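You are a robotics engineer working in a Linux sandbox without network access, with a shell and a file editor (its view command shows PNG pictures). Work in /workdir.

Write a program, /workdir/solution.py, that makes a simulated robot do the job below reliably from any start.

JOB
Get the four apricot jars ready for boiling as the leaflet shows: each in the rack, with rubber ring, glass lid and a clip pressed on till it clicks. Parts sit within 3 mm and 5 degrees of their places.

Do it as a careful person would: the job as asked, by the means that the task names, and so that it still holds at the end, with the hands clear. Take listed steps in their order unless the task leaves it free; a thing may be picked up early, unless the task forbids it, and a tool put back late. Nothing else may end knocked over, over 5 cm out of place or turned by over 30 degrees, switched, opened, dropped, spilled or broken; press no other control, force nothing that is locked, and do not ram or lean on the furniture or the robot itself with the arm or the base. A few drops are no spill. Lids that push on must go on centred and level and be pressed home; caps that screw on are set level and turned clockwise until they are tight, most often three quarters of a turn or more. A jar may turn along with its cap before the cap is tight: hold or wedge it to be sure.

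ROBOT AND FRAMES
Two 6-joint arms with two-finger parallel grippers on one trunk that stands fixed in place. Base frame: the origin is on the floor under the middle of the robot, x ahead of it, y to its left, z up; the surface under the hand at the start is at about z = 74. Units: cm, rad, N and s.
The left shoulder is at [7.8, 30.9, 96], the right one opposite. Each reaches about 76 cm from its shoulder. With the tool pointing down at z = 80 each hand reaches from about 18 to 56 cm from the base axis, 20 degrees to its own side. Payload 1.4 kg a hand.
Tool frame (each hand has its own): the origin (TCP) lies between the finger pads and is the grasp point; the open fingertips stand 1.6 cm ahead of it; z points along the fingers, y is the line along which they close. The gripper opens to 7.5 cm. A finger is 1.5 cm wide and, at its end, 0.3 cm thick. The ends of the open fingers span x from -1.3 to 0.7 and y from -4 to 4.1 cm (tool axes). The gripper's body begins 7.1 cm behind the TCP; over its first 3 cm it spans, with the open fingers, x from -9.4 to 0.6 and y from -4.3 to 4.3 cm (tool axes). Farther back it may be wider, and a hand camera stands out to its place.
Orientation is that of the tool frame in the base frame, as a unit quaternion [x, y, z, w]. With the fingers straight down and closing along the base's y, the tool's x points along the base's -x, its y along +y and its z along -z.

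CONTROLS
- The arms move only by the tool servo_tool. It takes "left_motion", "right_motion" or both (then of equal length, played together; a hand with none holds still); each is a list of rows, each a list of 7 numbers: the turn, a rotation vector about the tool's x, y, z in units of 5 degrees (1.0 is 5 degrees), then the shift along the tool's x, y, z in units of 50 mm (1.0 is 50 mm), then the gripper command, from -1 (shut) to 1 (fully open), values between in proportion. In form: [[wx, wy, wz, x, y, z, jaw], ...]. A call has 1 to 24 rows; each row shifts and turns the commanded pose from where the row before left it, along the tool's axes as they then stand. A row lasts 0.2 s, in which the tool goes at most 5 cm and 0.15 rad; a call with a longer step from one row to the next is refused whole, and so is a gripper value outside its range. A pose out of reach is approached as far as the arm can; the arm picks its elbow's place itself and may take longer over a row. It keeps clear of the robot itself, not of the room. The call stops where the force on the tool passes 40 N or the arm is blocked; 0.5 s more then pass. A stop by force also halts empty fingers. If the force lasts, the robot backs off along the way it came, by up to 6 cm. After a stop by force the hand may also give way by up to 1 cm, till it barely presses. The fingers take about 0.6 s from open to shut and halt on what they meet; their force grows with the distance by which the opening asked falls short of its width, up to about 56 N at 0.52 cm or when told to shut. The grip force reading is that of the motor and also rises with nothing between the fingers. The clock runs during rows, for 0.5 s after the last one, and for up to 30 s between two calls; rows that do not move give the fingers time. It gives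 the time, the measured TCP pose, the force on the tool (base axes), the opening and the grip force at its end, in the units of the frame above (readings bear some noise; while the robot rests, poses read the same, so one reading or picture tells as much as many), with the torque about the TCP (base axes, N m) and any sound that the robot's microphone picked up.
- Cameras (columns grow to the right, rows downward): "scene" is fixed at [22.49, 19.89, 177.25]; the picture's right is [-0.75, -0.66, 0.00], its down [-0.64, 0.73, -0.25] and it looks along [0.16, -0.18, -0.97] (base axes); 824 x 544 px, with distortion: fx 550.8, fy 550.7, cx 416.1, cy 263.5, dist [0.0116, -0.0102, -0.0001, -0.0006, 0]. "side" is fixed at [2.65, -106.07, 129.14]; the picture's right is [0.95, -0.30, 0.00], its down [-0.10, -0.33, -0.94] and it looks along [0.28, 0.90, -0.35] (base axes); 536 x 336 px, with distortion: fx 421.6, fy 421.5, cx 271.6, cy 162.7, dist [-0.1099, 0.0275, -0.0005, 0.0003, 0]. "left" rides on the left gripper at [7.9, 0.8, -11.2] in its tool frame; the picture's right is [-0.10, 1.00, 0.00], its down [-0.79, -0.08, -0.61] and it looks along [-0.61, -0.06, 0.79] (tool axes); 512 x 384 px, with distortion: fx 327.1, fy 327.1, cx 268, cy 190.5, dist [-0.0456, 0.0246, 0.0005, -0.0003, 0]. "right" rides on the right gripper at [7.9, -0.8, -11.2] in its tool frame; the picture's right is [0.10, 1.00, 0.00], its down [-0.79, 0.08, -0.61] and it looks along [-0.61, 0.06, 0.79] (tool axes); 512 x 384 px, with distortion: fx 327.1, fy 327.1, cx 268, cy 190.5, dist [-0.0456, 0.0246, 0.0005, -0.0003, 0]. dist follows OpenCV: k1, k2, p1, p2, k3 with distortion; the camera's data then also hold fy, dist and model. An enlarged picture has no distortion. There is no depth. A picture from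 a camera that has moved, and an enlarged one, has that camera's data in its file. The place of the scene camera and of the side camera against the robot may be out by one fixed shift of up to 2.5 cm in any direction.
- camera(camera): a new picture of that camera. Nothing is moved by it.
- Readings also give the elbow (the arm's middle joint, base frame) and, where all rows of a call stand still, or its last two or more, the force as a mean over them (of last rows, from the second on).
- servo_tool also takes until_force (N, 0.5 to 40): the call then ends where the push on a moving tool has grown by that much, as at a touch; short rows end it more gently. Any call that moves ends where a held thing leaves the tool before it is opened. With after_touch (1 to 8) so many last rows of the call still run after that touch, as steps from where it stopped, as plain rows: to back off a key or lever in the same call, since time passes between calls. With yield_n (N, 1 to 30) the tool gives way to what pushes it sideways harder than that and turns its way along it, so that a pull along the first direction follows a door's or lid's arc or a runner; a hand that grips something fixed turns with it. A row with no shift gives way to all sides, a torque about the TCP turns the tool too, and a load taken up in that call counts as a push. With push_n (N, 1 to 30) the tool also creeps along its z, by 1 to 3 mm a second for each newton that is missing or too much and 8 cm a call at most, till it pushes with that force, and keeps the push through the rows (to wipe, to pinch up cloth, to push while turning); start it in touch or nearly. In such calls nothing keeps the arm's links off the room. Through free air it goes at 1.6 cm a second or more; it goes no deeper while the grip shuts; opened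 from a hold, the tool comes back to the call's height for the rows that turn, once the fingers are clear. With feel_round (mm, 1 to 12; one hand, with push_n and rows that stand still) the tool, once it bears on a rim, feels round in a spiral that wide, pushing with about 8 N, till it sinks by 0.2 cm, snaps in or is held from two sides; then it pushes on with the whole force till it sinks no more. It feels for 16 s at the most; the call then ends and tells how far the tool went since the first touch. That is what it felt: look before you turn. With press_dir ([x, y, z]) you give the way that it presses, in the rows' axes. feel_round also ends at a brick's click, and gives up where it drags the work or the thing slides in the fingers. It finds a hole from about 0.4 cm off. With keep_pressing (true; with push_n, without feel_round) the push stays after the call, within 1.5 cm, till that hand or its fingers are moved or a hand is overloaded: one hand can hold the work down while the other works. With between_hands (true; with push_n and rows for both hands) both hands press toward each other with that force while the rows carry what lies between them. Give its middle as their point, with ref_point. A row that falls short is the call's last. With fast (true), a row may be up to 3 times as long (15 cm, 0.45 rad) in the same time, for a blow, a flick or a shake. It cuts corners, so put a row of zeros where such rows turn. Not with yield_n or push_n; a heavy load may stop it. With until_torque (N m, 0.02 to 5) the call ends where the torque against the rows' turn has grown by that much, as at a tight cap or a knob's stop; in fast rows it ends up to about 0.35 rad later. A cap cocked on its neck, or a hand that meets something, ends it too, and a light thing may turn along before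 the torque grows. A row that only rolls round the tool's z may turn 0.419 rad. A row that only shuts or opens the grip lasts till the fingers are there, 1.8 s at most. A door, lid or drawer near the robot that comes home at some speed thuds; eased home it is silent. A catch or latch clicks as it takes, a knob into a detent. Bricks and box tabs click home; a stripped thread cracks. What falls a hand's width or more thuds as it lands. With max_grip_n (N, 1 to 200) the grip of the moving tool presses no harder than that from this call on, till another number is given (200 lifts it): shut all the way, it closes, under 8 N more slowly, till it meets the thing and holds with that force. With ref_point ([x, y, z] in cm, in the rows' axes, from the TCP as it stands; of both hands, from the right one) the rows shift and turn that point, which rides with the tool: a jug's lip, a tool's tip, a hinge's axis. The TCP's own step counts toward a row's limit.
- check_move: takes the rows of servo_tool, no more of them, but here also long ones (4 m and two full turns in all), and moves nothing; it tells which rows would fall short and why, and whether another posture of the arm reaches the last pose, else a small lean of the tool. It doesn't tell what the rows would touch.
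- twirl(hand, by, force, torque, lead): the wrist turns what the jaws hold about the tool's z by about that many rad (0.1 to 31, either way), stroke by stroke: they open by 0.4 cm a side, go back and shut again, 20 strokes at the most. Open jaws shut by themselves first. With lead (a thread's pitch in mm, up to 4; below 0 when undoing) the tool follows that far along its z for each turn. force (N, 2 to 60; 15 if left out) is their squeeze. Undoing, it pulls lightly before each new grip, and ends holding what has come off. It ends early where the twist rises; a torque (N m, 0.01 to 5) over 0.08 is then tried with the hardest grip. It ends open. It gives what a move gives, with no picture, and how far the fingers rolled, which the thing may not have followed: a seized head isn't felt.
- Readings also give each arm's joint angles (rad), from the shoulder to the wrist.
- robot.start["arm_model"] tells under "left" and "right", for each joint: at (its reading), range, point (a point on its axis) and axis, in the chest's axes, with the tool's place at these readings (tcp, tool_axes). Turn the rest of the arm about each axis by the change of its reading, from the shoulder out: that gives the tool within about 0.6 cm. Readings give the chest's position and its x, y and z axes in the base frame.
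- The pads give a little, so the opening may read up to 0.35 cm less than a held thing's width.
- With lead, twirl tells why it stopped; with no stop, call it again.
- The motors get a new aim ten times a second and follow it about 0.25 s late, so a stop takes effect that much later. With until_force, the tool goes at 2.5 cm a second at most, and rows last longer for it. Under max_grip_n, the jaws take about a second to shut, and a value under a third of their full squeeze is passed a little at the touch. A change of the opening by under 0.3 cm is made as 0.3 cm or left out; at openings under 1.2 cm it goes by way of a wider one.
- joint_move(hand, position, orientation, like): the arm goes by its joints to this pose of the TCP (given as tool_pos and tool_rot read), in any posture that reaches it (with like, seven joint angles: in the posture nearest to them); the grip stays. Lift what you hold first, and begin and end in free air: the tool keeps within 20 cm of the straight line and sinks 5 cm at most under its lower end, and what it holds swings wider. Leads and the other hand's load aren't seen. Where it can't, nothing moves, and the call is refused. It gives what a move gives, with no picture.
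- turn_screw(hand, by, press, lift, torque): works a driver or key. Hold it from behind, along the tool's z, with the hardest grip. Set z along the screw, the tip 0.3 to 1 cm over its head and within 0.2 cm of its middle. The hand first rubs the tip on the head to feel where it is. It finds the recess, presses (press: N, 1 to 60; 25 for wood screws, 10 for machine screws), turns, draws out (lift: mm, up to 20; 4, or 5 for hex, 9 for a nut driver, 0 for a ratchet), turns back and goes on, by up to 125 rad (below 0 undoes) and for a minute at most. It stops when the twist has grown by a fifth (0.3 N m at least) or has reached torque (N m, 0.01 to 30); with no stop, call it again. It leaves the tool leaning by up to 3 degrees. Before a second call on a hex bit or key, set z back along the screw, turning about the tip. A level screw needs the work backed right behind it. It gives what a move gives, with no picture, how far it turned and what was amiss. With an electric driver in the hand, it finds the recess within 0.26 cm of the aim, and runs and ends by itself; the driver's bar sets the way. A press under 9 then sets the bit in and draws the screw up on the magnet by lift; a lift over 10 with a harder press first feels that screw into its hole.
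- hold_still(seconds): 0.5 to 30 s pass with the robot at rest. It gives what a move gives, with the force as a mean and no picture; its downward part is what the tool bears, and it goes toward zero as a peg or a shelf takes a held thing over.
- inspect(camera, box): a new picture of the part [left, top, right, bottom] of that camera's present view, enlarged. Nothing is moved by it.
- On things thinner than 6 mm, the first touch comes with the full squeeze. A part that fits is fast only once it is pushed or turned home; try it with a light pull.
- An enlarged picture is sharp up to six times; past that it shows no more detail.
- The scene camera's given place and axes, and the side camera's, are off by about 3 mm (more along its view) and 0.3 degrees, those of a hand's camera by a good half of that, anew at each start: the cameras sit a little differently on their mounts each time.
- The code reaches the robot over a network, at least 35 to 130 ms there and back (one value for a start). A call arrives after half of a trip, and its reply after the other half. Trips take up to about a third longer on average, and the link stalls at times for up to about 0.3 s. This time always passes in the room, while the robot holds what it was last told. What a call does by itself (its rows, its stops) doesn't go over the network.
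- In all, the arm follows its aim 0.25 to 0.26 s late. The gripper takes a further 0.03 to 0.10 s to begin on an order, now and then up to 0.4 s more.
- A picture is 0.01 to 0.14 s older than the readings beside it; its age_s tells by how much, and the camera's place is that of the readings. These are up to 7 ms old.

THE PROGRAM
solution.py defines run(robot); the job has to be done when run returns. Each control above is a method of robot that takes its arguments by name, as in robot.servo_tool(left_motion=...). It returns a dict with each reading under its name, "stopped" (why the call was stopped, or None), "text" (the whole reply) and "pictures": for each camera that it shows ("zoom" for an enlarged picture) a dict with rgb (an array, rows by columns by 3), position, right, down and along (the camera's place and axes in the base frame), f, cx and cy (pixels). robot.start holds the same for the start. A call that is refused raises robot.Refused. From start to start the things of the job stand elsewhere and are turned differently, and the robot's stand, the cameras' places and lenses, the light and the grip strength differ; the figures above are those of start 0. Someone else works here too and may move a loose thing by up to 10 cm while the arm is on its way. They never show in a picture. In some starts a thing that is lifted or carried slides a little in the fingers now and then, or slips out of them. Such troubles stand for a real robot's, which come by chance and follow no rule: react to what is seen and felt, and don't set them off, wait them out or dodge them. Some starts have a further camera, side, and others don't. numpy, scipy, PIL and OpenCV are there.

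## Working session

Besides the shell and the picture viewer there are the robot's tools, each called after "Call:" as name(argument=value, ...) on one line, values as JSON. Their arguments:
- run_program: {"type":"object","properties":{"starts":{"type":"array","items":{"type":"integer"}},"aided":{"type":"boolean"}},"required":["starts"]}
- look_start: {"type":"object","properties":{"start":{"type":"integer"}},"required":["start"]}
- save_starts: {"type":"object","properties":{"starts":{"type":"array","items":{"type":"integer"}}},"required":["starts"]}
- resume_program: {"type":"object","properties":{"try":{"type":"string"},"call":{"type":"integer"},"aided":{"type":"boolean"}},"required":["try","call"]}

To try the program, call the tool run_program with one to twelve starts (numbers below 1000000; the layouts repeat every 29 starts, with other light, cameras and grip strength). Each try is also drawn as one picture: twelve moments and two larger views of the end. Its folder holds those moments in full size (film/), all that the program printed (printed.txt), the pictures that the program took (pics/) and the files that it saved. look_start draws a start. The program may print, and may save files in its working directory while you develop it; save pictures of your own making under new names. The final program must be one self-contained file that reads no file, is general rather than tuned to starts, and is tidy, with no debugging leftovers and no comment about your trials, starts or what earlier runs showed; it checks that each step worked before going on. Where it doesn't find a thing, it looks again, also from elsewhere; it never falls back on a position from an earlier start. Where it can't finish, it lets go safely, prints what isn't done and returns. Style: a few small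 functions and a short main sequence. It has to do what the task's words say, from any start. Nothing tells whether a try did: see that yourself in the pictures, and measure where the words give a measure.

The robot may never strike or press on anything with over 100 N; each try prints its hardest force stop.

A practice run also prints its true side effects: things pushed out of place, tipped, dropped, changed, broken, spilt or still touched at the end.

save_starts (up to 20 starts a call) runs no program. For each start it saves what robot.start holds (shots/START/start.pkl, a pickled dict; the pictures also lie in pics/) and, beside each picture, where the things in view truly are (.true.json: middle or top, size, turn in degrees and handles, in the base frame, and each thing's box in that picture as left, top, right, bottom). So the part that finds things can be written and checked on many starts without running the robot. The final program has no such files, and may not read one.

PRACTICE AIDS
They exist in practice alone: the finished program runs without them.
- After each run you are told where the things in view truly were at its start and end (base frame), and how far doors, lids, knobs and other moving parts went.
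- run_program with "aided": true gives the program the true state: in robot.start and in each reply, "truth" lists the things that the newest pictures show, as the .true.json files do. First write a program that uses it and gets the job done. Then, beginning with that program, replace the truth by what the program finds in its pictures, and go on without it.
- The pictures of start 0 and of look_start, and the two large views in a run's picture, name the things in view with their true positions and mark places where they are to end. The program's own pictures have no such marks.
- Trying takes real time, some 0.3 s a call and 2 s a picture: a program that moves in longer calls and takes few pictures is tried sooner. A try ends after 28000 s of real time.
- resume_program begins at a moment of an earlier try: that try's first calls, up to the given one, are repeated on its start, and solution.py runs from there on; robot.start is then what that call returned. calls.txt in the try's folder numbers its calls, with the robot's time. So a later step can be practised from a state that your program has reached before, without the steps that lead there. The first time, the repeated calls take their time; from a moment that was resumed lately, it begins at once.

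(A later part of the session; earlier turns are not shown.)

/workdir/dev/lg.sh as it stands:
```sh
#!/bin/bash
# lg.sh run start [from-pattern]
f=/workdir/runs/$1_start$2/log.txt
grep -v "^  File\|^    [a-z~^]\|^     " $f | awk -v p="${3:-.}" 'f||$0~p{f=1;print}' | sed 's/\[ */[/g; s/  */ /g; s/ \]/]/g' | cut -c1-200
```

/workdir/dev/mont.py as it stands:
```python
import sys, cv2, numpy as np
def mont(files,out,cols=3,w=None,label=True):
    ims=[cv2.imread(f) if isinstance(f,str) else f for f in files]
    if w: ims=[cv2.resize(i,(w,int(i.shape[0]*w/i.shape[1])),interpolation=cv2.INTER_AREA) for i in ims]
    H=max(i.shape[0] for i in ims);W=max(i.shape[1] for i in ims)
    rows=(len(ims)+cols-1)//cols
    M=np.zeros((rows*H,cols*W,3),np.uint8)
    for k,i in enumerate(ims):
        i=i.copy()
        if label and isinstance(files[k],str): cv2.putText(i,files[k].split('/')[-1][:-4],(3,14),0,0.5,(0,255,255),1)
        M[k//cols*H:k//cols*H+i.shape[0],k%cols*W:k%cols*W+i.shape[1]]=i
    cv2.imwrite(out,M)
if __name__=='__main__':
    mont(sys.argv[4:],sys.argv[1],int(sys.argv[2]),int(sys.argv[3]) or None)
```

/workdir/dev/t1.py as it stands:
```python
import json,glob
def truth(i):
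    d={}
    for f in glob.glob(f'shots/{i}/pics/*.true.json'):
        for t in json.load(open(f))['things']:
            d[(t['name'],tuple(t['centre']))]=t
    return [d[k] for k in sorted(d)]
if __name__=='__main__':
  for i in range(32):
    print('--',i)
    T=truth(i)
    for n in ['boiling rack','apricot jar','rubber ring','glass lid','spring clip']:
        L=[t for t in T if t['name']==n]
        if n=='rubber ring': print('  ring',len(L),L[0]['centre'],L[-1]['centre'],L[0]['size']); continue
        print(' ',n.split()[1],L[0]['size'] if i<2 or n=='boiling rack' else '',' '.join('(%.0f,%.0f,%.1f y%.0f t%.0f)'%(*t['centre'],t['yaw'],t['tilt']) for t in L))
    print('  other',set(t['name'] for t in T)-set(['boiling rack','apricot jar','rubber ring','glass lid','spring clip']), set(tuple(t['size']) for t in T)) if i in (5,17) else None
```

```bash
cd /workdir && dev/lg.sh 039 9 | awk '$1>=85 && $1<=135 || $1>=235 && $1<=460' | cut -c1-170
```

```text
 92 lowered miss [-0.15 0.1 -0.3] [0.2 0.4 0.1] F [-0.9, 0.8, -3.0]
 96 see install jar s0.54 d [0.13 -0.12 0.21] r3 tilt 1.2 err [0.26 -0.15 0.22] T 0 
 96 DONE jar true off [-0.13 0.06 -0.] tilt 0 yaw 
 96 PLAN jar 2 left [45.9 28.6 79.3] tilt 1 yaw 2 lean 26 r9.6 to [60.4 15.5 74.9] yaw -12 lean 26 t 148 cpu 17
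 99 see approach jar s0.51 d [-0.05 0.17 0.05] r1 tilt 1.1 err [0.14 0.25 -0.07] T 0 
 105 lowered miss [0.02 0.04 0.22] [0.7 -0.1 0.1] F [-1.2, 0.1, 1.9]
 106 hold left 5.64 miss [-0.01 0.08 0.22]
 108 STOP stopped in row 5 (left hand): the held thing left the tool; the commanded pose is now the measured one
 108 TRAVEL the left hand was held up on its way goal [60.14 15.53 87.27] [-0.26 0.91 0.95 0.72 -0. -0.05] at [45.86 28.44 95.94] [-0.04 0.16 1.75 0.64 -0.03 -0.08]
 108 TROUBLE/PRINT the left hand was held up on its way
 112 rack [55.68 10.23 74.9] 92.6 [-0.92 -0.17 0.]
 127 SURVEY [('jar', 3, 0), ('ring', 4, 0), ('lid', 4, 0), ('clip', 4, 0)]
 127 PLAN jar 2 left [53.7 28.6 79.4] tilt 1 yaw 5 lean 26 r9.8 to [60.4 15.5 74.9] yaw -27 lean 26 t 171 cpu 26
 130 see approach jar s0.52 d [-0.11 0.13 -0.3] r2 tilt 1.1 err [0.1 0.15 -0.33] T 0 
 135 lowered miss [-0.02 0.05 -0.18] [0.2 0.2 0.1] F [-0.3, 0.7, -0.4]
 237 lowered miss [0.03 0.06 -0.29] [3.6 0.2 0.1] F [-2.1, -0.2, -0.3]
 238 hold left 0.52 miss [0.06 0.08 -0.29]
 241 load ring #0 s0.62 (0.62) w0.52 d [-0.11 -0.08 -0.09] r [-1. -0. -1.] tilt 4.3 err [0.09 -0.11 -0.09] T 4
 242 see true_seat jar s0.47 d [0.18 -0.2 -0.09] r1 tilt 0.9 err [0.26 -0.22 -0.09] T 0 
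 242 seat d [0.09 -0.1 -0.09]
 253 lowered miss [-0.12 0. -1.64] [-0.1 1.5 -0.1] F [-4.2, 1.9, -0.5]
 257 see install ring s0.57 d [-0.06 0.17 0.26] r1 tilt 0.8 err [0.16 0. 0.22] T 0 
 257 DONE ring true off [0. 0. 3.4] tilt 0 yaw 
 257 PLAN ring 2 left [53.6 38.4 75.9] tilt 0 yaw 12 lean 26 r9.7 to [60.4 15.5 82.6] yaw -15 lean 26 t 352 cpu 33
 260 see approach ring s0.69 d [-0.1 0.06 -0.22] r1 tilt 1.0 err [-0.06 0.3 -0.18] T 0 
 264 lowered miss [-0.04 0.06 0.16] [1.1 0.3 0.3] F [1.0, -0.8, -0.1]
 271 see open_gap ring s0.50 d [-0.09 0.44 -0.01] r2 tilt 0.5 err [0.05 0.25 -0.19] T 0 
 276 lowered miss [-0.04 -0.04 -0.3] [-2.2 0.3 -0.1] F [-0.6, -0.6, -0.5]
 277 hold left 0.52 miss [-0.19 -0.02 -0.33]
 280 load ring #0 s0.51 (0.51) w0.52 d [-0.45 0.05 0.09] r [1. -1. 1.] tilt 4.9 err [0.14 -0.11 -0.23] T 4
 281 see true_seat jar s0.49 d [0.25 -0.13 -0.3] r2 tilt 0.6 err [0.27 -0.11 -0.3] T 0 
 281 seat d [0.16 -0.15 -0.3]
 288 lowered miss [-0.54 0.12 -1.24] [3. 1.2 0.] F [2.6, -0.4, 0.0]
 291 see install ring s0.52 d [0.56 0.04 0.96] r14 tilt 13.4 err [0.18 0.02 0.11] T 14 
 291 TROUBLE/PRINT a ring does not sit right
 297 rack [55.68 10.22 74.9] 92.7 [-0.92 -0.17 0.]
 298 id ring False s0.52 [61.01 15.34 83.16] tilt 14 err [0.03 0.01 0.06] 14
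 309 id ring False s0.13 [79.07 23.18 75.76] tilt 17
 310 id ring False s0.16 [78.77 25.4 75.76] tilt 14
 311 id ring False s0.11 [78.52 24.05 75.75] tilt 12
 312 id ring False s0.03 [19.92 50.59 75.81] tilt 14
 313 id ring False s0.04 [20.04 55.01 75.79] tilt 15
 314 id ring False s0.05 [26.29 54.97 75.79] tilt 17
 315 id ring False s0.06 [35.87 -22.97 76.62] tilt 16
 316 id ring False s0.06 [30.98 -22.1 75.82] tilt 12
 317 id ring False s0.06 [36.07 26.67 76.6] tilt 11
 317 SURVEY [('jar', 0, 0), ('ring', 2, 1), ('lid', 4, 0), ('clip', 4, 0)]
 317 PLAN ring 2 left [45.9 38.6 75.9] tilt 0 yaw 12 lean 26 r9.8 to [60.4 15.5 82.6] yaw -19 lean 26 t 402 cpu 45
 320 see approach ring s0.71 d [-0.16 0.13 -0.29] r2 tilt 0.8 err [0.02 0.23 -0.24] T 0 
 323 lowered miss [-0.01 -0.01 -0.07] [0.3 -0.4 -0.] F [-1.3, -1.2, 0.9]
 330 see open_gap ring s0.54 d [0.06 0.4 0.01] r3 tilt 0.6 err [0.08 0.23 -0.23] T 0 
 341 lowered miss [0.07 -0.07 -0.15] [-0.2 0.2 -0.2] F [-0.3, 0.4, -0.8]
 342 hold left 0.52 miss [-0.14 0.01 -0.17]
 345 load ring #0 s0.50 (0.50) w0.56 d [-0.35 0.07 0.04] r [-0. -1. -1.] tilt 4.6 err [0.09 -0.14 -0.24] T 4
 346 see true_seat jar s0.36 d [0.81 -0.46 -0.57] r3 tilt 2.3 err [0.6 -0.32 -0.57] T 0 
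 346 seat d [0.48 -0.43 -0.58]
 352 TROUBLE/PRINT the left hand met something on its way down
 355 load ring #0 s0.51 (0.51) w0.48 d [0.02 -0.01 -0.01] r [1. 0. 1.] tilt 5.6 err [0.23 -0.11 0.1] T 5
 363 rack [55.68 10.22 74.9] 92.6 [-0.92 -0.17 0.]
 364 id ring False s0.52 [60.9 15.37 83.18] tilt 13 err [0.02 -0.06 0.08] 13
 375 id ring False s0.13 [79.04 23.18 75.79] tilt 17
 376 id ring False s0.16 [78.81 25.94 75.78] tilt 23
 377 id ring False s0.11 [78.52 24.03 75.76] tilt 12
 378 id ring False s0.04 [24.82 50.62 75.83] tilt 14
 379 id ring False s0.04 [24.88 55.06 75.79] tilt 16
 380 id ring False s0.04 [19.96 54.92 75.8] tilt 13
 381 id ring False s0.06 [35.62 -22.7 76.6] tilt 15
 382 id ring False s0.05 [36.17 26.9 76.6] tilt 12
 383 id ring False s0.05 [26.27 54.88 75.77] tilt 13
 383 SURVEY [('jar', 0, 0), ('ring', 2, 1), ('lid', 4, 0), ('clip', 4, 0)]
 383 PLAN ring 2 left [60. 28.7 75.8] tilt 1 yaw -12 lean 25 r9.9 to [60.4 15.4 82.6] yaw -9 lean 26 t 475 cpu 57
 387 see approach ring s0.68 d [0.4 0.21 -1.12] r3 tilt 0.4 err [0.09 0.02 -0.21] T 0 
 394 lowered miss [-0.32 0. -0.64] [0.2 0.2 0.] F [0.5, -0.2, 1.2]
 401 see open_gap ring s0.68 d [-0.13 -0.28 0.05] r2 tilt 0.4 err [0.07 0.05 -0.16] T 0 
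 404 lowered miss [0.06 0.01 -0.41] [1.8 -0.2 -0.] F [-6.4, 0.6, 5.0]
 405 hold left 0.44 miss [-0.26 -0.01 -0.44]
 408 load ring #0 s0.63 (0.63) w0.44 d [-0.1 -0.03 0.14] r [-1. 3. -2.] tilt 0.3 err [0.06 -0.04 -0.11] T 1
 409 see true_seat jar s0.39 d [0.27 0.07 -0.12] r2 tilt 1.0 err [0.18 0.04 -0.12] T 0 
 409 seat d [0.17 -0.03 -0.12]
 415 lowered miss [0.05 -0.03 -0.09] [-1.8 -3.1 -0.] F [2.4, -0.8, 0.6]
 419 see install ring s0.56 d [-0.07 0.14 1.3] r8 tilt 6.6 err [0.05 0.03 0.14] T 7 
 419 TROUBLE/PRINT a ring does not sit right
 425 rack [55.68 10.22 74.9] 92.6 [-0.92 -0.17 0.]
 436 id ring False s0.13 [79.06 23.18 75.75] tilt 17
 437 id ring False s0.14 [78.89 25.88 75.81] tilt 22
 438 id ring False s0.11 [78.51 24.01 75.77] tilt 12
 439 id ring False s0.03 [24.84 55.03 75.79] tilt 12
 440 id ring False s0.04 [19.93 50.64 75.8] tilt 13
 441 id ring False s0.05 [26.22 50.52 75.79] tilt 12
 442 id ring False s0.06 [35.84 -22.91 76.61] tilt 14
 443 id ring False s0.04 [20.02 55.6 75.15] tilt 1
 444 id ring False s0.06 [30.99 -22.02 75.79] tilt 14
 444 SURVEY [('jar', 0, 0), ('ring', 2, 1), ('lid', 4, 0), ('clip', 4, 0)]
 444 PLAN ring 2 left [60.7 15.5 83.3] tilt 7 yaw 0 lean 25 r9.6 to [60.4 15.4 82.6] yaw -27 lean 32 t 542 cpu 68
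 448 see approach ring s0.55 d [-0.15 0.01 0.12] r1 tilt 6.6 err [0.04 -0.03 -0.23] T 7 
 452 lowered miss [-0.06 0.03 0.16] [1.1 -0.4 0.4] F [4.5, -1.6, 1.0]
 459 see open_gap ring s0.35 d [-0.19 0.11 -0.68] r7 tilt 0.6 err [-0.05 0.08 -0.11] T 0 
 459 PLAN ring 1 left [38.2 38.8 75.9] tilt 0 yaw -0 lean 20 r10.1 to [50.9 5. 82.6] yaw -61 lean 20 t 574 cpu 69
```

```bash
cd /workdir && dev/lg.sh 039 4 | awk '$1>=360 && $1<=395 || $1>=470 && $1<=535' | grep -v "id .* False s0.[01]\|id .* False s-" | cut -c1-170; echo; dev/lg.sh 039 6 | awk '$1>=405 && $1<=445' | cut -c1-170
```

```text
 363 see open_gap ring s0.42 d [0.37 0.21 -0.36] r10 tilt 0.4 err [0.13 0.13 -0.03] T 0 
 363 PLAN lid 2 left [38. -1.1 75.4] tilt 3 yaw -45 lean 17 r9.6 to [50.7 12.8 83.3] yaw -25 lean 20 t 502 cpu 40
 366 see approach lid s0.28 d [-0.01 -0.36 -0.03] r4 tilt 1.5 err [0.01 -0.3 -0.17] T 0 
 369 lowered miss [-0.02 -0.03 -0.26] [-2.5 -0.2 -0.1] F [-2.5, 3.1, 5.8]
 371 TROUBLE/PRINT the fingers missed a lid
 377 rack [46.67 18.56 74.9] -10.2 [1.37 -0.65 0.]
 386 SURVEY [('jar', 0, 0), ('ring', 0, 0), ('lid', 4, 0), ('clip', 4, 0)]
 386 PLAN lid 2 left [44.6 -2.4 75.3] tilt 3 yaw -49 lean 17 r9.8 to [50.7 12.8 83.3] yaw -10 lean 20 t 536 cpu 50
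 390 see approach lid s0.29 d [0.05 -0.41 -0.02] r4 tilt 0.9 err [0.11 -0.34 -0.2] T 0 
 471 see approach lid s0.42 d [0.52 -0.34 -0.1] r4 tilt 0.7 err [0.54 -0.29 -0.22] T 0 
 483 lowered miss [-0.34 0.23 -0.61] [0.4 0.7 -0.2] F [1.1, -0.4, 0.4]
 484 hold left 5.68 miss [-0.27 0.22 -0.62]
 487 load lid #0 s0.22 (0.22) w5.68 d [-0.22 -0.01 -0.31] r [-0. -0. -1.] tilt 7.6 err [0.42 0.12 -0.19] T 7
 488 see true_seat ring s0.46 d [0.03 0.23 -0.11] r1 tilt 0.5 err [0.1 0.14 -0.06] T 0 
 488 seat d [0.03 0.23 -0.11]
 499 lowered miss [-0.19 -0.01 -0.05] [2. 0.6 0.] F [1.0, -1.0, 1.3]
 503 see install lid s0.33 d [0.03 0.08 0.08] r5 tilt 5.2 err [0.23 0.13 -0.23] T 5 
 503 TROUBLE/PRINT a lid does not sit right
 509 rack [46.67 18.56 74.9] -10.2 [1.37 -0.65 0.]
 510 id lid False s0.33 [42.44 24.55 83.45] tilt 9 err [-0.01 -0.01 -0.17] 5
 523 SURVEY [('jar', 0, 0), ('ring', 0, 0), ('lid', 0, 1), ('clip', 4, 0)]

 405 see install lid s0.42 d [0.04 0.01 -0.14] r2 tilt 0.5 err [0.24 0.06 -0.19] T 0 
 405 DONE lid true off [-0.1 0.1 4.2] tilt 0 yaw 
 405 PLAN lid 1 left [45.6 -6.1 75.4] tilt 1 yaw -33 lean 19 r9.4 to [40.5 7.9 83.3] yaw -24 lean 20 t 550 cpu 38
 408 see approach lid s0.42 d [0.44 -0.46 0.08] r3 tilt 1.3 err [0.51 -0.43 -0.05] T 0 
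 414 lowered miss [-0.03 -0. -0.34] [-0.9 -0.7 -0.1] F [-0.4, 1.0, 0.5]
 415 hold left 5.73 miss [0.18 -0.1 -0.32]
 418 load lid #0 s0.30 (0.30) w5.73 d [-0.1 -0.01 -0.16] r [-0. 1. 0.] tilt 4.0 err [1.57 -0.95 1.2] T 2
 419 see true_seat ring s0.45 d [0.58 -0.35 0.43] r2 tilt 1.0 err [0.63 -0.34 0.48] T 0 
 419 seat d [0.58 -0.35 0.43]
 425 lowered miss [0. 0.03 -0.03] [0. 0.1 0.] F [0.0, -0.5, -1.1]
 428 see install lid s0.38 d [-0.21 0.16 -0.65] r1 tilt 0.3 err [0.32 -0.08 -0.21] T 0 
 428 TROUBLE/PRINT a lid does not sit right
 434 rack [44.99 13.44 74.9] 96.0 [-0.51 -0.37 0.]
 440 SURVEY [('jar', 0, 0), ('ring', 0, 0), ('lid', 2, 0), ('clip', 4, 0)]
 440 PLAN lid 1 left [40.5 7.8 83.3] tilt 2 yaw -29 lean 18 r9.8 to [40.5 7.9 83.3] yaw -24 lean 20 t 592 cpu 45
 444 see approach lid s0.36 d [0.25 -0.07 -0.17] r4 tilt 0.5 err [0.18 -0.06 -0.24] T 0 
 444 PLAN lid 3 right [60.7 -11.7 74.6] tilt 3 yaw 18 lean 31 r8.9 to [39.5 17.9 83.3] yaw 66 lean 32 t 605 cpu 46
```

```bash
cd /workdir && dev/lg.sh 039 8 | awk '$1>=120 && $1<=260 || $1>=575' | grep -v "id .* False s0.[01]\|id .* False s-" | cut -c1-170; echo;  dev/lg.sh 039 11 | awk '$1>=138 && $1<=161' | cut -c1-170
```

```text
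 124 lowered miss [0.01 -0.12 0.07] [-0. 0.3 -0.1] F [1.3, 0.8, -1.2]
 127 see install jar s0.43 d [-0.06 0.07 -0.36] r3 tilt 0.8 err [0.77 0.04 0.09] T 0 
 127 DONE jar true off [-0.04 -0.16 -0.] tilt 0 yaw 
 127 PLAN jar 1 left [39.5 35. 79.2] tilt 1 yaw -2 lean 21 r9.8 to [45.9 8.2 74.9] yaw -29 lean 20 t 202 cpu 18
 130 see approach jar s0.15 d [1.88 4.8 0.73] r24 tilt 23.6 NONE
 130 TROUBLE/PRINT a jar is not where it was seen
 135 rack [50.81 13.2 74.9] 90.6 [-0.98 0.71 0.]
 140 id jar True s0.39 [38.43 38.88 77.61] tilt 91 err [0.92 -1.87 -0.58] 80
 149 SURVEY [('jar', 2, 0), ('ring', 4, 0), ('lid', 4, 0), ('clip', 4, 0)]
 149 PLAN jar 1 left [64.9 41.2 78.4] tilt 1 yaw 1 lean 44 r9.3 to [45.9 8.2 74.9] yaw -29 lean 43 t 214 cpu 27
 152 see approach jar s0.47 d [0.07 0.51 0.07] r4 tilt 0.8 err [0.02 0.76 -0.11] T 0 
 158 lowered miss [0.03 -0.02 -0.13] [-0.1 -0.2 0.1] F [-0.6, 0.4, 0.6]
 159 hold left 5.67 miss [0.02 -0.01 -0.13]
 163 load jar #0 s0.33 (0.33) w5.67 d [-0.03 0. 0.02] r [0. 1. 1.] tilt 1.0 err [0.45 -0.04 -0.04] T 1
 165 seat d [0.06 -0.22 0.02]
 167 load jar #0 s0.29 (0.29) w5.67 d [-0.01 0. 0.06] r [-2. 1. -3.] tilt 1.1 err [0.31 -0.2 -0.11] T 2
 175 lowered miss [-0.11 0.11 -0.18] [-2.3 0. -0.1] F [-0.3, 0.8, -1.3]
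 179 see install jar s0.31 d [0.34 -0.21 -0.16] r1 tilt 0.9 err [0.39 -0.36 -0.14] T 0 
 179 DONE jar true off [-0.05 -0.04 -0.] tilt 0 yaw 
 179 PLAN jar 3 left [38.4 38.9 77.6] tilt 91 yaw -62 lean 40 r6.4 to [45.8 18.2 74.9] yaw 1 lean 52 t 271 cpu 29
 183 see approach jar s0.34 d [-0.53 0.33 0.12] r3 tilt 92.3 err [0.55 -1.45 -0.57] T 80 
 191 lowered miss [0. 0.04 0.38] [-0. 0.2 0.1] F [-0.3, -0.7, 0.3]
 192 hold left 5.45 miss [0. 0.04 0.4]
 196 load jar #0 s0.24 (0.24) w5.45 d [-0.34 -0.03 0.19] r [-2. -2. 2.] tilt 3.3 err [0.53 -0.23 1.58] T 171
 197 seat d [0.14 0.15 -0.07]
 205 TROUBLE/PRINT the left hand met something on its way down
 208 load jar #8 s0.24 (0.20) w5.40 d [-0.15 0.01 0.2] r [2. 23. -1.] tilt 23.3 err [1. -0.64 1.45] T 153
 217 rack [42.82 18.01 74.9] 95.8 [-0.98 0.71 0.]
 218 id jar False s0.21 [36.07 21.97 80.1] tilt 11
 220 id ring True s0.45 [40.15 44.69 76.6] tilt 17 err [-0.07 0.08 -0.6] 35
 221 id ring True s0.44 [31.38 44.79 76.56] tilt 11 err [-0.24 -0.12 -0.24] 40
 231 SURVEY [('jar', 1, 0), ('ring', 4, 0), ('lid', 4, 0), ('clip', 4, 0)]
 231 PLAN jar 3 left [35.2 40.4 77.7] tilt 88 yaw -3 lean 54 r3.6 to [37.3 22.5 74.9] yaw -249 lean 34 t 333 cpu 38
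 235 see approach jar s0.36 d [-0.13 0.37 -0.29] r5 tilt 88.0 err [-0.29 0.27 -0.19] T 89 
 242 lowered miss [0.04 0. 0.15] [-4.7 -0.3 -0.6] F [0.0, 0.4, -1.7]
 243 hold left 5.43 miss [0.06 0.02 0.17]
 247 load jar #0 s0.61 (0.61) w5.43 d [-0.01 -0.01 0.05] r [-0. -1. 0.] tilt 4.4 err [-0.33 0.17 -0.27] T 4
 248 seat d [-0.34 0.34 -0.24]
 257 lowered miss [-0.06 -0.03 -0.22] [-3.8 -0.9 0.1] F [0.4, 1.6, -0.1]
 260 see install jar s0.68 d [-0.02 0.11 -0.16] r2 tilt 0.5 err [-0.3 0.31 -0.4] T 0 
 260 DONE jar true off [-0.01 0.14 -0.] tilt 0 yaw 
 260 PLAN ring 0 left [47.8 44.3 75.9] tilt 0 yaw 8 lean 26 r9.9 to [48.3 13.5 82.6] yaw -32 lean 26 t 386 cpu 41
 583 lowered miss [-0.04 0.02 -0.07] [-1.1 0.2 -0.] F [-2.4, 0.3, -0.4]
 586 see install lid s0.39 d [0.05 0.01 -0.23] r4 tilt 0.1 err [0.2 0.22 -0.43] T 0 
 586 DONE lid true off [-0.1 0. 4.2] tilt 0 yaw 
 586 PLAN lid 1 left [47.4 -5.5 75.3] tilt 3 yaw -17 lean 30 r9.3 to [38.4 12.5 83.3] yaw -39 lean 32 t 812 cpu 78
 589 see approach lid s0.22 d [0.44 -0.11 0.08] r3 tilt 0.4 err [0.62 -0.07 -0.14] T 0 NONE
 589 TROUBLE/PRINT a lid is not where it was seen
 595 rack [42.82 18. 74.9] 95.9 [-0.98 0.71 0.]
 601 SURVEY [('jar', 0, 0), ('ring', 0, 0), ('lid', 2, 0), ('clip', 4, 0)]
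 601 PLAN lid 1 left [47.4 -5.4 75.4] tilt 3 yaw -30 lean 29 r9.5 to [38.4 12.5 83.3] yaw -24 lean 32 t 828 cpu 83
 605 see approach lid s0.23 d [0.36 -0.33 -0.05] r4 tilt 0.7 err [0.54 -0.27 -0.22] T 0 NONE
 605 TROUBLE/PRINT a lid is not where it was seen
 605 END t 842 cpu 84 wall 1425
 605 END t 842 cpu 84 wall 1425

 139 see install jar s0.46 d [0.2 -0.07 -0.01] r1 tilt 0.8 err [0.17 -0.14 0.01] T 0 
 139 DONE jar true off [0.08 0.07 -0.] tilt 0 yaw 
 139 PLAN jar 3 left [66.5 34.2 78.4] tilt 1 yaw 1 lean 32 r9.5 to [47.8 14.6 74.9] yaw -21 lean 32 t 226 cpu 19
 142 see approach jar s0.18 d [3.77 1.9 0.97] r10 tilt 9.3 NONE
 142 TROUBLE/PRINT a jar is not where it was seen
 147 rack [52.29 9.15 74.9] 84.2 [1.1 -0.35 0.]
 152 id jar False s0.11 [70.31 35.15 79.19] tilt 17
 161 SURVEY [('jar', 1, 0), ('ring', 4, 0), ('lid', 4, 0), ('clip', 4, 0)]
 161 TROUBLE/PRINT no jar can be taken
```

```bash
cd /workdir && ls runs/039_start8/ runs/039_start8/film | head -40; ls runs/039_start8/pics | awk -F_ '$1>=120 && $1<=220' | tr '\n' ' '; ls runs/039_start8/ov | awk -F_ '$1>=120 && $1<=220' | tr '\n' ' '; cat runs/039_start8/printed.txt | head
```

```text
runs/039_start8/:
calls.txt
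cp
dump
film
film.png
log.txt
ov
pics
printed.txt
solution.py

runs/039_start8/film:
00_0s.png
01_23s.png
02_62s.png
03_120s.png
04_168s.png
05_229s.png
06_333s.png
07_461s.png
08_582s.png
09_695s.png
10_776s.png
11_842s.png
137_zoom.json 137_zoom.png 139_zoom.json 139_zoom.png 142_zoom.json 142_zoom.png 154_zoom.json 154_zoom.png 157_zoom.json 157_zoom.png 162_scene.json 162_scene.png 163_zoom.json 163_zoom.png 164_zoom.json 164_zoom.png 165_zoom.json 165_zoom.png 166_zoom.json 166_zoom.png 167_zoom.json 167_zoom.png 168_zoom.json 168_zoom.png 169_zoom.json 169_zoom.png 170_zoom.json 170_zoom.png 171_zoom.json 171_zoom.png 172_zoom.json 172_zoom.png 173_zoom.json 173_zoom.png 174_zoom.json 174_zoom.png 175_zoom.json 175_zoom.png 176_zoom.json 176_zoom.png 177_zoom.json 177_zoom.png 181_zoom.json 181_zoom.png 193_zoom.json 193_zoom.png 195_zoom.json 195_zoom.png 197_zoom.json 197_zoom.png 210_zoom.json 210_zoom.png 215_zoom.json 215_zoom.png 0127_install_jar.jpg 0130_approach_jar.jpg 0140_id_jar.jpg 0152_approach_jar.jpg 0163_load_jar.jpg 0167_load_jar.jpg 0179_install_jar.jpg 0183_approach_jar.jpg 0196_load_jar.jpg 0208_load_jar.jpg 0218_id_jar.jpg 0220_id_ring.jpg 
```

View /workdir/runs/039_start8/film.png

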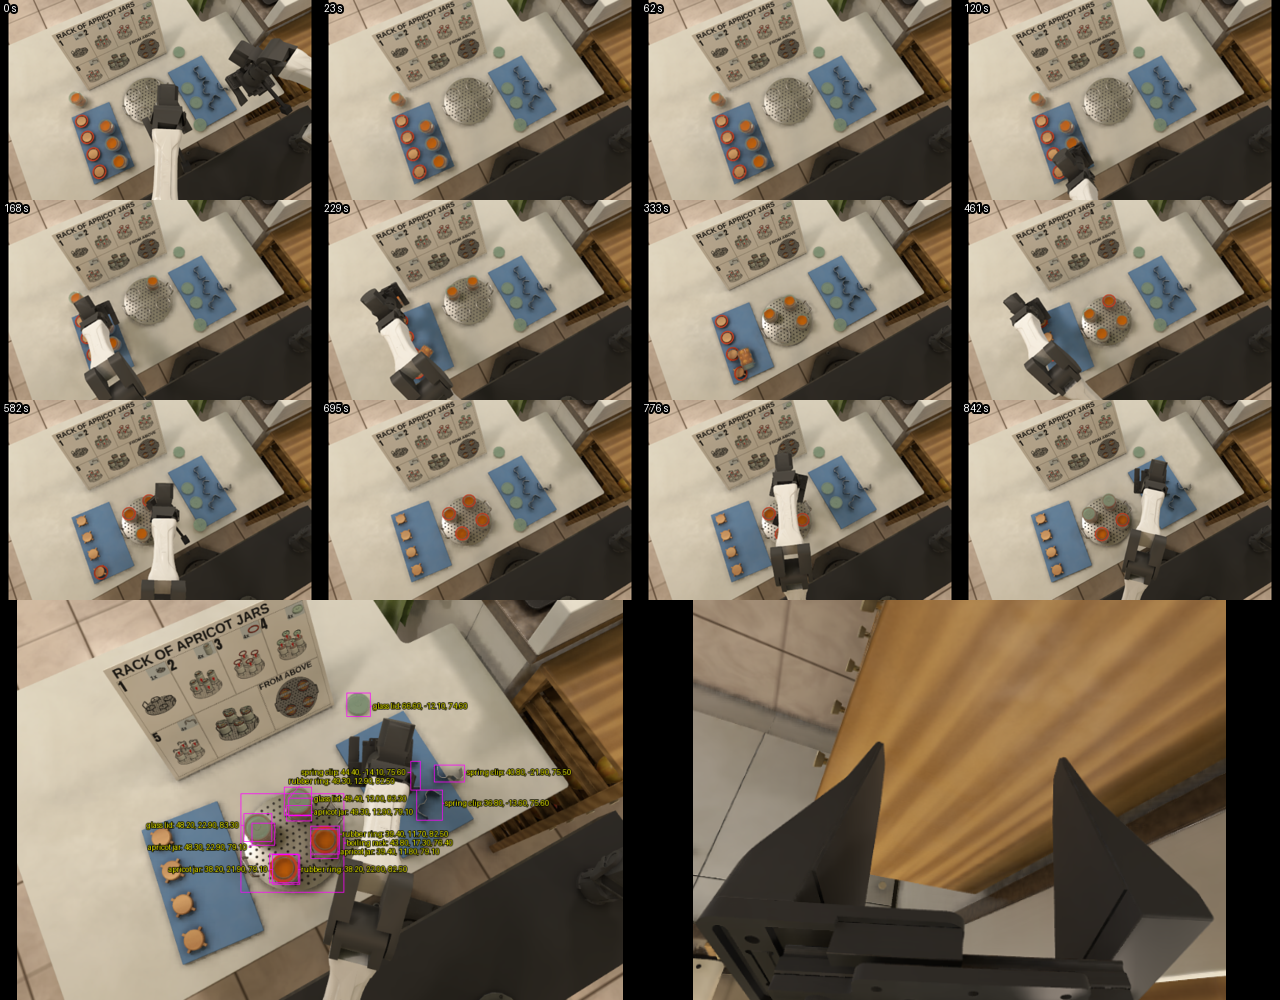

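```bash
cd /workdir && o=runs/039_start8/ov && dev/py dev/mont.py tmp/m.png 4 330 $o/0127_install_jar.jpg $o/0130_approach_jar.jpg $o/0140_id_jar.jpg $o/0179_install_jar.jpg $o/0183_approach_jar.jpg $o/0196_load_jar.jpg $o/0208_load_jar.jpg $o/0218_id_jar.jpg; dev/lg.sh 039 8 | awk '$1>=85 && $1<=120' | cut -c1-170
```

```text
 91 lowered miss [-0.18 0.07 -0.16] [-0.1 0.5 -0.2] F [-0.1, 1.3, -2.5]
 94 see install jar s0.45 d [0.3 0.01 -0.] r2 tilt 1.1 err [0.48 -0.01 0.04] T 0 
 94 DONE jar true off [-0.16 -0.16 -0.] tilt 0 yaw 
 94 PLAN jar 2 left [47.3 34.5 79.3] tilt 1 yaw -3 lean 21 r9.8 to [55.8 18.3 74.9] yaw -14 lean 20 t 152 cpu 16
 97 see approach jar s0.49 d [-0.01 0.34 -0.06] r1 tilt 0.8 err [-0.07 0.31 -0.2] T 0 
 107 lowered miss [-0.02 -0.05 -0.13] [-0.3 -0.1 0.3] F [-0.3, -0.5, -0.6]
 108 hold left 5.64 miss [-0.13 -0.09 -0.17]
 112 load jar #0 s0.39 (0.39) w5.64 d [-0.08 -0.03 -0.02] r [0. -0. 0.] tilt 2.3 err [0.52 0.3 -0.08] T 2
 114 seat d [0.83 -0.22 0.45]
 116 load jar #0 s0.40 (0.40) w5.64 d [-0. -0. -0.02] r [-0. -0. -1.] tilt 4.1 err [0.31 0.37 -0.29] T 4
```

View /workdir/tmp/m.png

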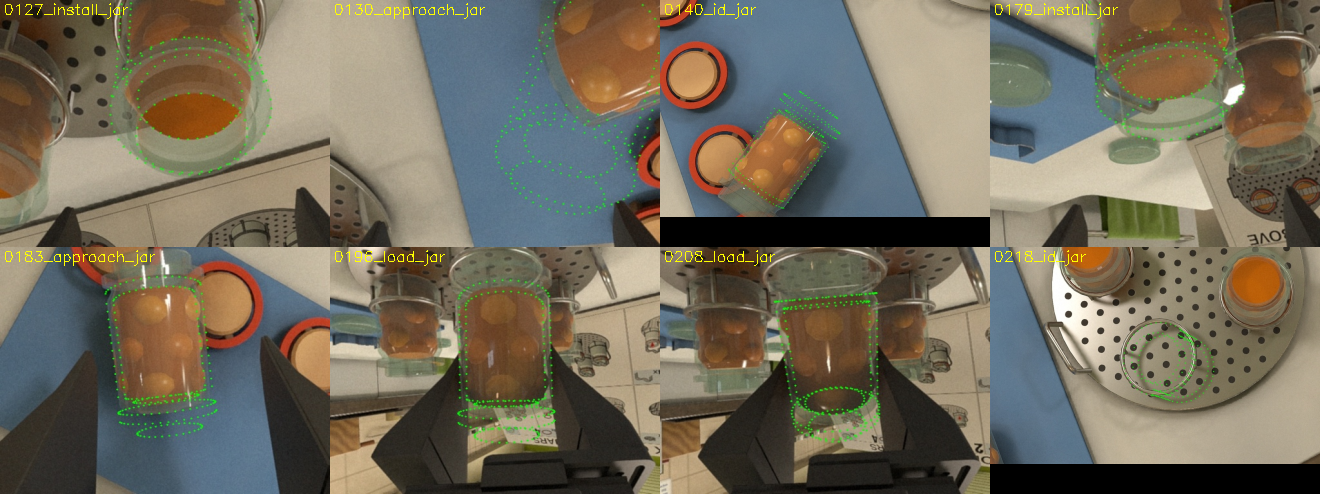

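```bash
cd /workdir && dev/lg.sh 039 2 | awk '$1>=612 && $1<=680 || $1>=800' | grep -v "id .* False s0.[01]\|id .* False s-" | cut -c1-170; echo;  dev/lg.sh 039 6 | awk '$1>=470 && $1<=600' | grep -v "id .* False s0.[01]\|id .* False s-" | cut -c1-170
```

```text
 613 see install lid s0.46 d [0.13 -0.09 0.12] r2 tilt 0.4 err [0.31 0.3 0.34] T 0 
 613 DONE lid true off [0. -0.1 4.2] tilt 0 yaw 
 613 PLAN clip 0 right [37.1 -21.1 76.5] tilt 1 yaw 3 lean 32 r9.4 to [48.9 4.3 84.] yaw 1 lean 32 t 839 cpu 71
 616 see approach clip s0.63 d [-0.01 0.06 0.38] r3 tilt 1.7 err [0.07 -0.06 -0.09] T 0 
 616 grounded [0. 0. 0.]
 621 lowered miss [-0.01 0.04 -0.07] [-3.5 -0.6 -0.] F [-1.4, 0.3, 2.0]
 622 hold right 6.59 miss [-0.07 0.02 -0.08]
 625 load clip #0 s0.36 (0.36) w6.58 d [-0.32 0.04 -0.21] r [2. -0. -0.] tilt 5.2 err [0.22 0.01 -0.02] T 5
 626 see true_seat lid s0.46 d [0.35 0.26 -0.24] r4 tilt 3.1 err [0.42 0.03 -0.24] T 0 
 626 seat d [0.35 0.26 -0.24]
 629 lowered miss [0.01 0.01 -0.15] [1. -0. -0.1] F [-1.2, -2.1, 1.0]
 631 bear 5 [0.03 -0.03 -0.04] [1.2, 1.9, 5.0]
 632 bear 8 [0.02 -0.02 -0.13] [2.2, 2.0, 10.2]
 633 bear 11 [-0.04 0.02 -0.26] [1.5, 1.1, 11.4]
 634 bear 14 [-0.14 0.02 -0.39] [1.1, 0.9, 13.1]
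 635 bear 17 [-0.31 0.07 -0.55] [0.2, 0.6, 15.5]
 636 bear 20 [-0.31 -0.03 -0.69] [-0.2, 0.1, 18.8]
 637 bear 23 [-0.46 -0.12 -0.97] [-0.6, -0.1, 21.9]
 638 bear 26 [-0.62 -0.02 -1.15] [-0.4, -1.0, 23.8]
 639 STOP stopped in row 3 (right hand): the arm was blocked; the commanded pose is now the measured one
 639 bear 29 [0.07 -0.01 -0.14] [-1.1, 0.4, 6.0]
 640 bear 0 [0.1 -0.01 -0.08] [-2.6, -2.7, 2.2]
 640 TROUBLE/PRINT a clip did not snap on
 643 load clip #0 s0.41 (0.41) w6.58 d [-0.05 0.01 -0.1] r [0. 1. 0.] tilt 1.1 err [0.14 0.09 0.34] T 0
 651 rack [43.84 9.22 74.9] 90.7 [-0.57 0.91 0.]
 656 SURVEY [('jar', 0, 0), ('ring', 0, 0), ('lid', 0, 0), ('clip', 4, 0)]
 656 PLAN clip 0 right [37.5 -21.4 76.6] tilt 2 yaw 3 lean 26 r9.9 to [48.9 4.3 84.] yaw 1 lean 26 t 895 cpu 76
 659 see approach clip s0.64 d [0.01 0.06 0.17] r3 tilt 1.7 err [0.15 -0.11 -0.25] T 0 
 659 grounded [0. 0. 0.]
 669 lowered miss [0.09 0.04 -0.22] [-3.3 -1.1 -0.1] F [-0.9, -0.4, 0.1]
 670 hold right 6.59 miss [0.04 0.03 -0.23]
 673 load clip #0 s0.41 (0.41) w6.59 d [-0.31 0.05 -0.3] r [2. 0. -1.] tilt 4.0 err [0.24 0.04 -0.09] T 4
 674 see true_seat lid s0.62 d [0.21 0.19 -0.22] r3 tilt 0.3 err [0.28 0.06 -0.22] T 0 
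 674 seat d [0.21 0.19 -0.22]
 805 lowered miss [-0.03 0. -0.34] [-0.6 0.6 -0.1] F [-0.8, 0.8, -0.2]
 807 bear 5 [-0.1 -0.1 0.05] [0.2, 0.2, 2.6]
 808 bear 8 [-0.1 -0.05 -0.] [1.3, -0.7, 4.9]
 809 bear 11 [-0.2 -0.09 -0.07] [0.1, -0.6, 7.1]
 810 bear 14 [-0.21 -0.06 -0.12] [-0.2, 0.6, 10.1]
 811 bear 17 [-0.26 -0.04 -0.2] [0.9, -0.4, 13.3]
 812 SOUND heard: snap
 812 bear 20 [-0.26 0.01 -0.33] [-0.2, -0.2, 15.6]
 813 bear 12 [-0.06 -0.02 -0.02] [-1.6, 0.9, -0.8]
 816 see install clip s0.42 d [0.18 -0.07 0.13] r2 tilt 1.3 err [0.32 -0.18 -0.25] T 0 
 816 DONE clip true off [0. 0. 4.1] tilt 0 yaw -90.0
 816 PLAN clip 3 right [31.7 -27.6 74.5] tilt 96 yaw -120 lean 18 r2.7 t 1137 cpu 82
 821 see approach clip s0.45 d [-0.79 0.16 0.64] r3 tilt 98.2 err [-0.67 -0.02 -0.29] T 97 
 821 grounded [0.01 0.01 0.02]
 826 lowered miss [0.01 -0.06 -0.14] [-1. -0.4 0.2] F [-0.7, 0.2, -1.0]
 828 TROUBLE/PRINT the fingers missed a clip
 833 rack [43.84 9.21 74.9] 90.7 [-0.57 0.91 0.]
 834 SURVEY [('jar', 0, 0), ('ring', 0, 0), ('lid', 0, 0), ('clip', 1, 0)]
 834 PLAN clip 3 right [31.6 -27.7 74.8] tilt 167 yaw -34 lean 34 r7.6 to [32. -20.2 75.8] yaw 90 lean 42 t 1167 cpu 84
 837 see approach clip s0.55 d [-0.57 0.2 -0.14] r4 tilt 169.7 err [-0.38 0.03 -0.84] T 168 
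 837 grounded [-0.06 -0.11 0.63]
 845 lowered miss [0.06 -0.03 -0.37] [-3.7 0.4 0.4] F [0.4, -1.0, 3.5]
 847 TROUBLE/PRINT the fingers missed a clip
 847 END t 1189 cpu 85 wall 2175
 847 END t 1189 cpu 85 wall 2175

 472 lowered miss [0.03 0.03 -0.06] [-0.1 0.6 0.1] F [-0.8, -1.4, -0.8]
 476 see install lid s0.40 d [0.06 -0.05 0.22] r2 tilt 0.5 err [0.24 0.32 0.36] T 0 
 476 DONE lid true off [0. -0.1 4.2] tilt 0 yaw 
 476 PLAN clip 0 right [35.5 -13.7 75.5] tilt 90 yaw 39 lean 16 r4.9 t 653 cpu 47
 479 see approach clip s0.43 d [-0.06 0.01 -0.34] r3 tilt 89.1 err [-0.05 0.03 -0.5] T 90 
 479 grounded [-0.25 -0.22 0.38]
 488 lowered miss [0.04 0.02 0.06] [-0.4 0.7 -0.1] F [0.3, 1.5, -0.8]
 489 hold right 0.76 miss [0.08 0. 0.05]
 491 load clip #0 s0.45 (0.45) w0.76 d [-0.16 -0.35 0.22] r [1. 1. 0.] tilt 90.5 err [-0.1 0.06 -0.12] T 90
 491 handover [32.5 -10.28 93.68] yaw 2 lean 77 take lean 0.34
 494 load clip #0 s0.36 (0.36) w0.76 d [-0.04 -0. 0.04] r [-1. -1. 0.] tilt 15.1 err [0.16 0.21 -0.55] T 14
 499 see hand_over clip s0.46 d [0.03 -0.66 0.63] r1 tilt 15.0 err [0.21 -0.45 0.19] T 14 
 503 see hand_over clip s0.50 d [-0. -0.01 -0.03] r1 tilt 15.6 err [0.2 -0.47 0.16] T 14 
 508 lowered miss [-0.03 0.02 -0.25] [-0.5 0.6 -0.1] F [-1.4, 2.0, -0.7]
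 509 hold left 6.54 miss [0.07 0.04 -0.16]
 515 load clip #0 s0.42 (0.42) w6.54 d [-0.02 0.01 0.04] r [2. -0. -0.] tilt 6.9 err [0.36 0.11 -0.04] T 6
 516 see true_seat lid s0.47 d [0.04 0.17 -0.15] r2 tilt 0.5 err [0.24 0.13 -0.15] T 0 
 516 seat d [0.04 0.17 -0.15]
 524 lowered miss [0.34 0.04 -0.09] [0.7 -0.5 0.1] F [-1.7, 0.6, -0.3]
 526 bear 5 [-0.08 -0.02 0.01] [-2.7, 2.0, 3.2]
 527 bear 8 [-0.11 -0.01 -0.02] [-2.5, 1.7, 5.3]
 528 bear 11 [-0.13 -0.03 -0.07] [-1.8, 0.6, 8.8]
 529 bear 14 [-0.18 -0.02 -0.11] [0.1, 0.4, 11.3]
 530 bear 17 [-0.21 0.01 -0.19] [0.6, -1.5, 14.3]
 531 bear 20 [-0.18 0.04 -0.24] [-2.1, 1.5, 17.0]
 532 bear 23 [-0.22 0.03 -0.29] [-1.6, 1.8, 19.4]
 533 bear 26 [-0.31 0.07 -0.41] [-1.1, 0.4, 23.1]
 534 bear 29 [-0.39 0.15 -0.53] [-1.2, 1.4, 25.6]
 535 bear 32 [-0.52 0.14 -0.98] [-2.0, 2.1, 28.3]
 536 bear 19 [0.09 -0.12 -0.15] [-1.4, 0.8, 0.0]
 536 TROUBLE/PRINT a clip did not snap on
 539 load clip #0 s0.42 (0.42) w6.54 d [-0.03 -0. -0.2] r [-1. -0. 0.] tilt 1.4 err [0.36 -0.04 0.03] T 2
 547 rack [44.99 13.43 74.9] 96.0 [-0.51 -0.37 0.]
 552 id clip True s0.70 [42.01 -6.67 75.87] tilt 130 err [0.07 -0.04 -0.16] 0
 552 SURVEY [('jar', 0, 0), ('ring', 0, 0), ('lid', 0, 0), ('clip', 4, 0)]
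 552 PLAN clip 0 right [26.1 -16.1 75.4] tilt 90 yaw -46 lean 3 r8.0 to [39.5 -15.7 75.6] yaw -267 lean 3 t 764 cpu 54
 555 see approach clip s0.54 d [-0.37 -0.29 -0.67] r1 tilt 89.5 err [-0.36 -0.24 -0.85] T 90 
 555 grounded [-0.29 0.25 0.74]
 565 lowered miss [-0.08 -0.09 -0.15] [0.8 0.1 0.] F [-0.7, -0.9, -0.4]
 567 TROUBLE/PRINT the fingers missed a clip
 572 rack [45. 13.43 74.9] 96.0 [-0.51 -0.37 0.]
 577 id clip True s0.71 [42.31 -6.3 75.98] tilt 130 err [0.37 0.33 -0.05] 0
 577 SURVEY [('jar', 0, 0), ('ring', 0, 0), ('lid', 0, 0), ('clip', 4, 0)]
 577 PLAN clip 0 left [28.7 -14.7 76.8] tilt 4 yaw 3 lean 16 r8.6 to [50.5 9. 84.] yaw 6 lean 14 t 798 cpu 58
 581 see approach clip s0.74 d [1.13 0.66 -1.56] r180 tilt 178.3 
 581 grounded [0. 0. 0.]
 581 PLAN clip 0 right [29.8 -14.1 75.8] tilt 178 yaw 2 lean 18 r9.0 to [38.2 -14.4 75.8] yaw 30 lean 48 t 813 cpu 59
 586 see approach clip s0.65 d [-1.06 0.07 -0.52] r2 tilt 178.9 
 586 grounded [-0.06 -0.02 0.42]
 589 lowered miss [0. 0.04 0.01] [0.4 -0.3 -0.2] F [-0.8, -0.2, 1.4]
 590 hold right 6.52 miss [-0.08 0.03 0.13]
 593 load clip #0 s0.57 (0.57) w6.52 d [-0.17 0.03 0.11] r [0. 1. 0.] tilt 110.8 err [0.22 0.23 -0.33] T 110
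```

```bash
cd /workdir && r=runs/039_start && dev/py dev/mont.py tmp/m.png 4 330 ${r}13/ov/0274_id_ring.jpg ${r}9/ov/0298_id_ring.jpg ${r}4/ov/0510_id_lid.jpg ${r}4/ov/0503_install_lid.jpg ${r}4/ov/0366_approach_lid.jpg ${r}8/ov/0589_approach_lid.jpg ${r}6/ov/0418_load_lid.jpg ${r}6/ov/0419_true_seat_ring.jpg ${r}13/ov/0192_install_jar.jpg ${r}4/ov/0487_load_lid.jpg ${r}2/ov/0821_approach_clip.jpg ${r}6/ov/0555_approach_clip.jpg; cat dev/lib.py | head -40
```

```text
import glob,pickle,time,sys,os
for f in sorted(glob.glob('/workdir/src/p*.py')): exec(compile(open(f).read(),f,'exec'))
np.set_printoptions(precision=2,suppress=True,linewidth=170)
sys.path.insert(0,'/workdir/dev')
from mont import mont
from t1 import truth
def load(f): return pickle.load(open(f,'rb'))
import json
def view(f):
    d=json.load(open(f+'.json')); d['rgb']=cv2.imread(f+'.png')[...,::-1].copy(); return View(d)
def save(f,rgb): cv2.imwrite(f,np.ascontiguousarray(rgb[...,::-1]))
```

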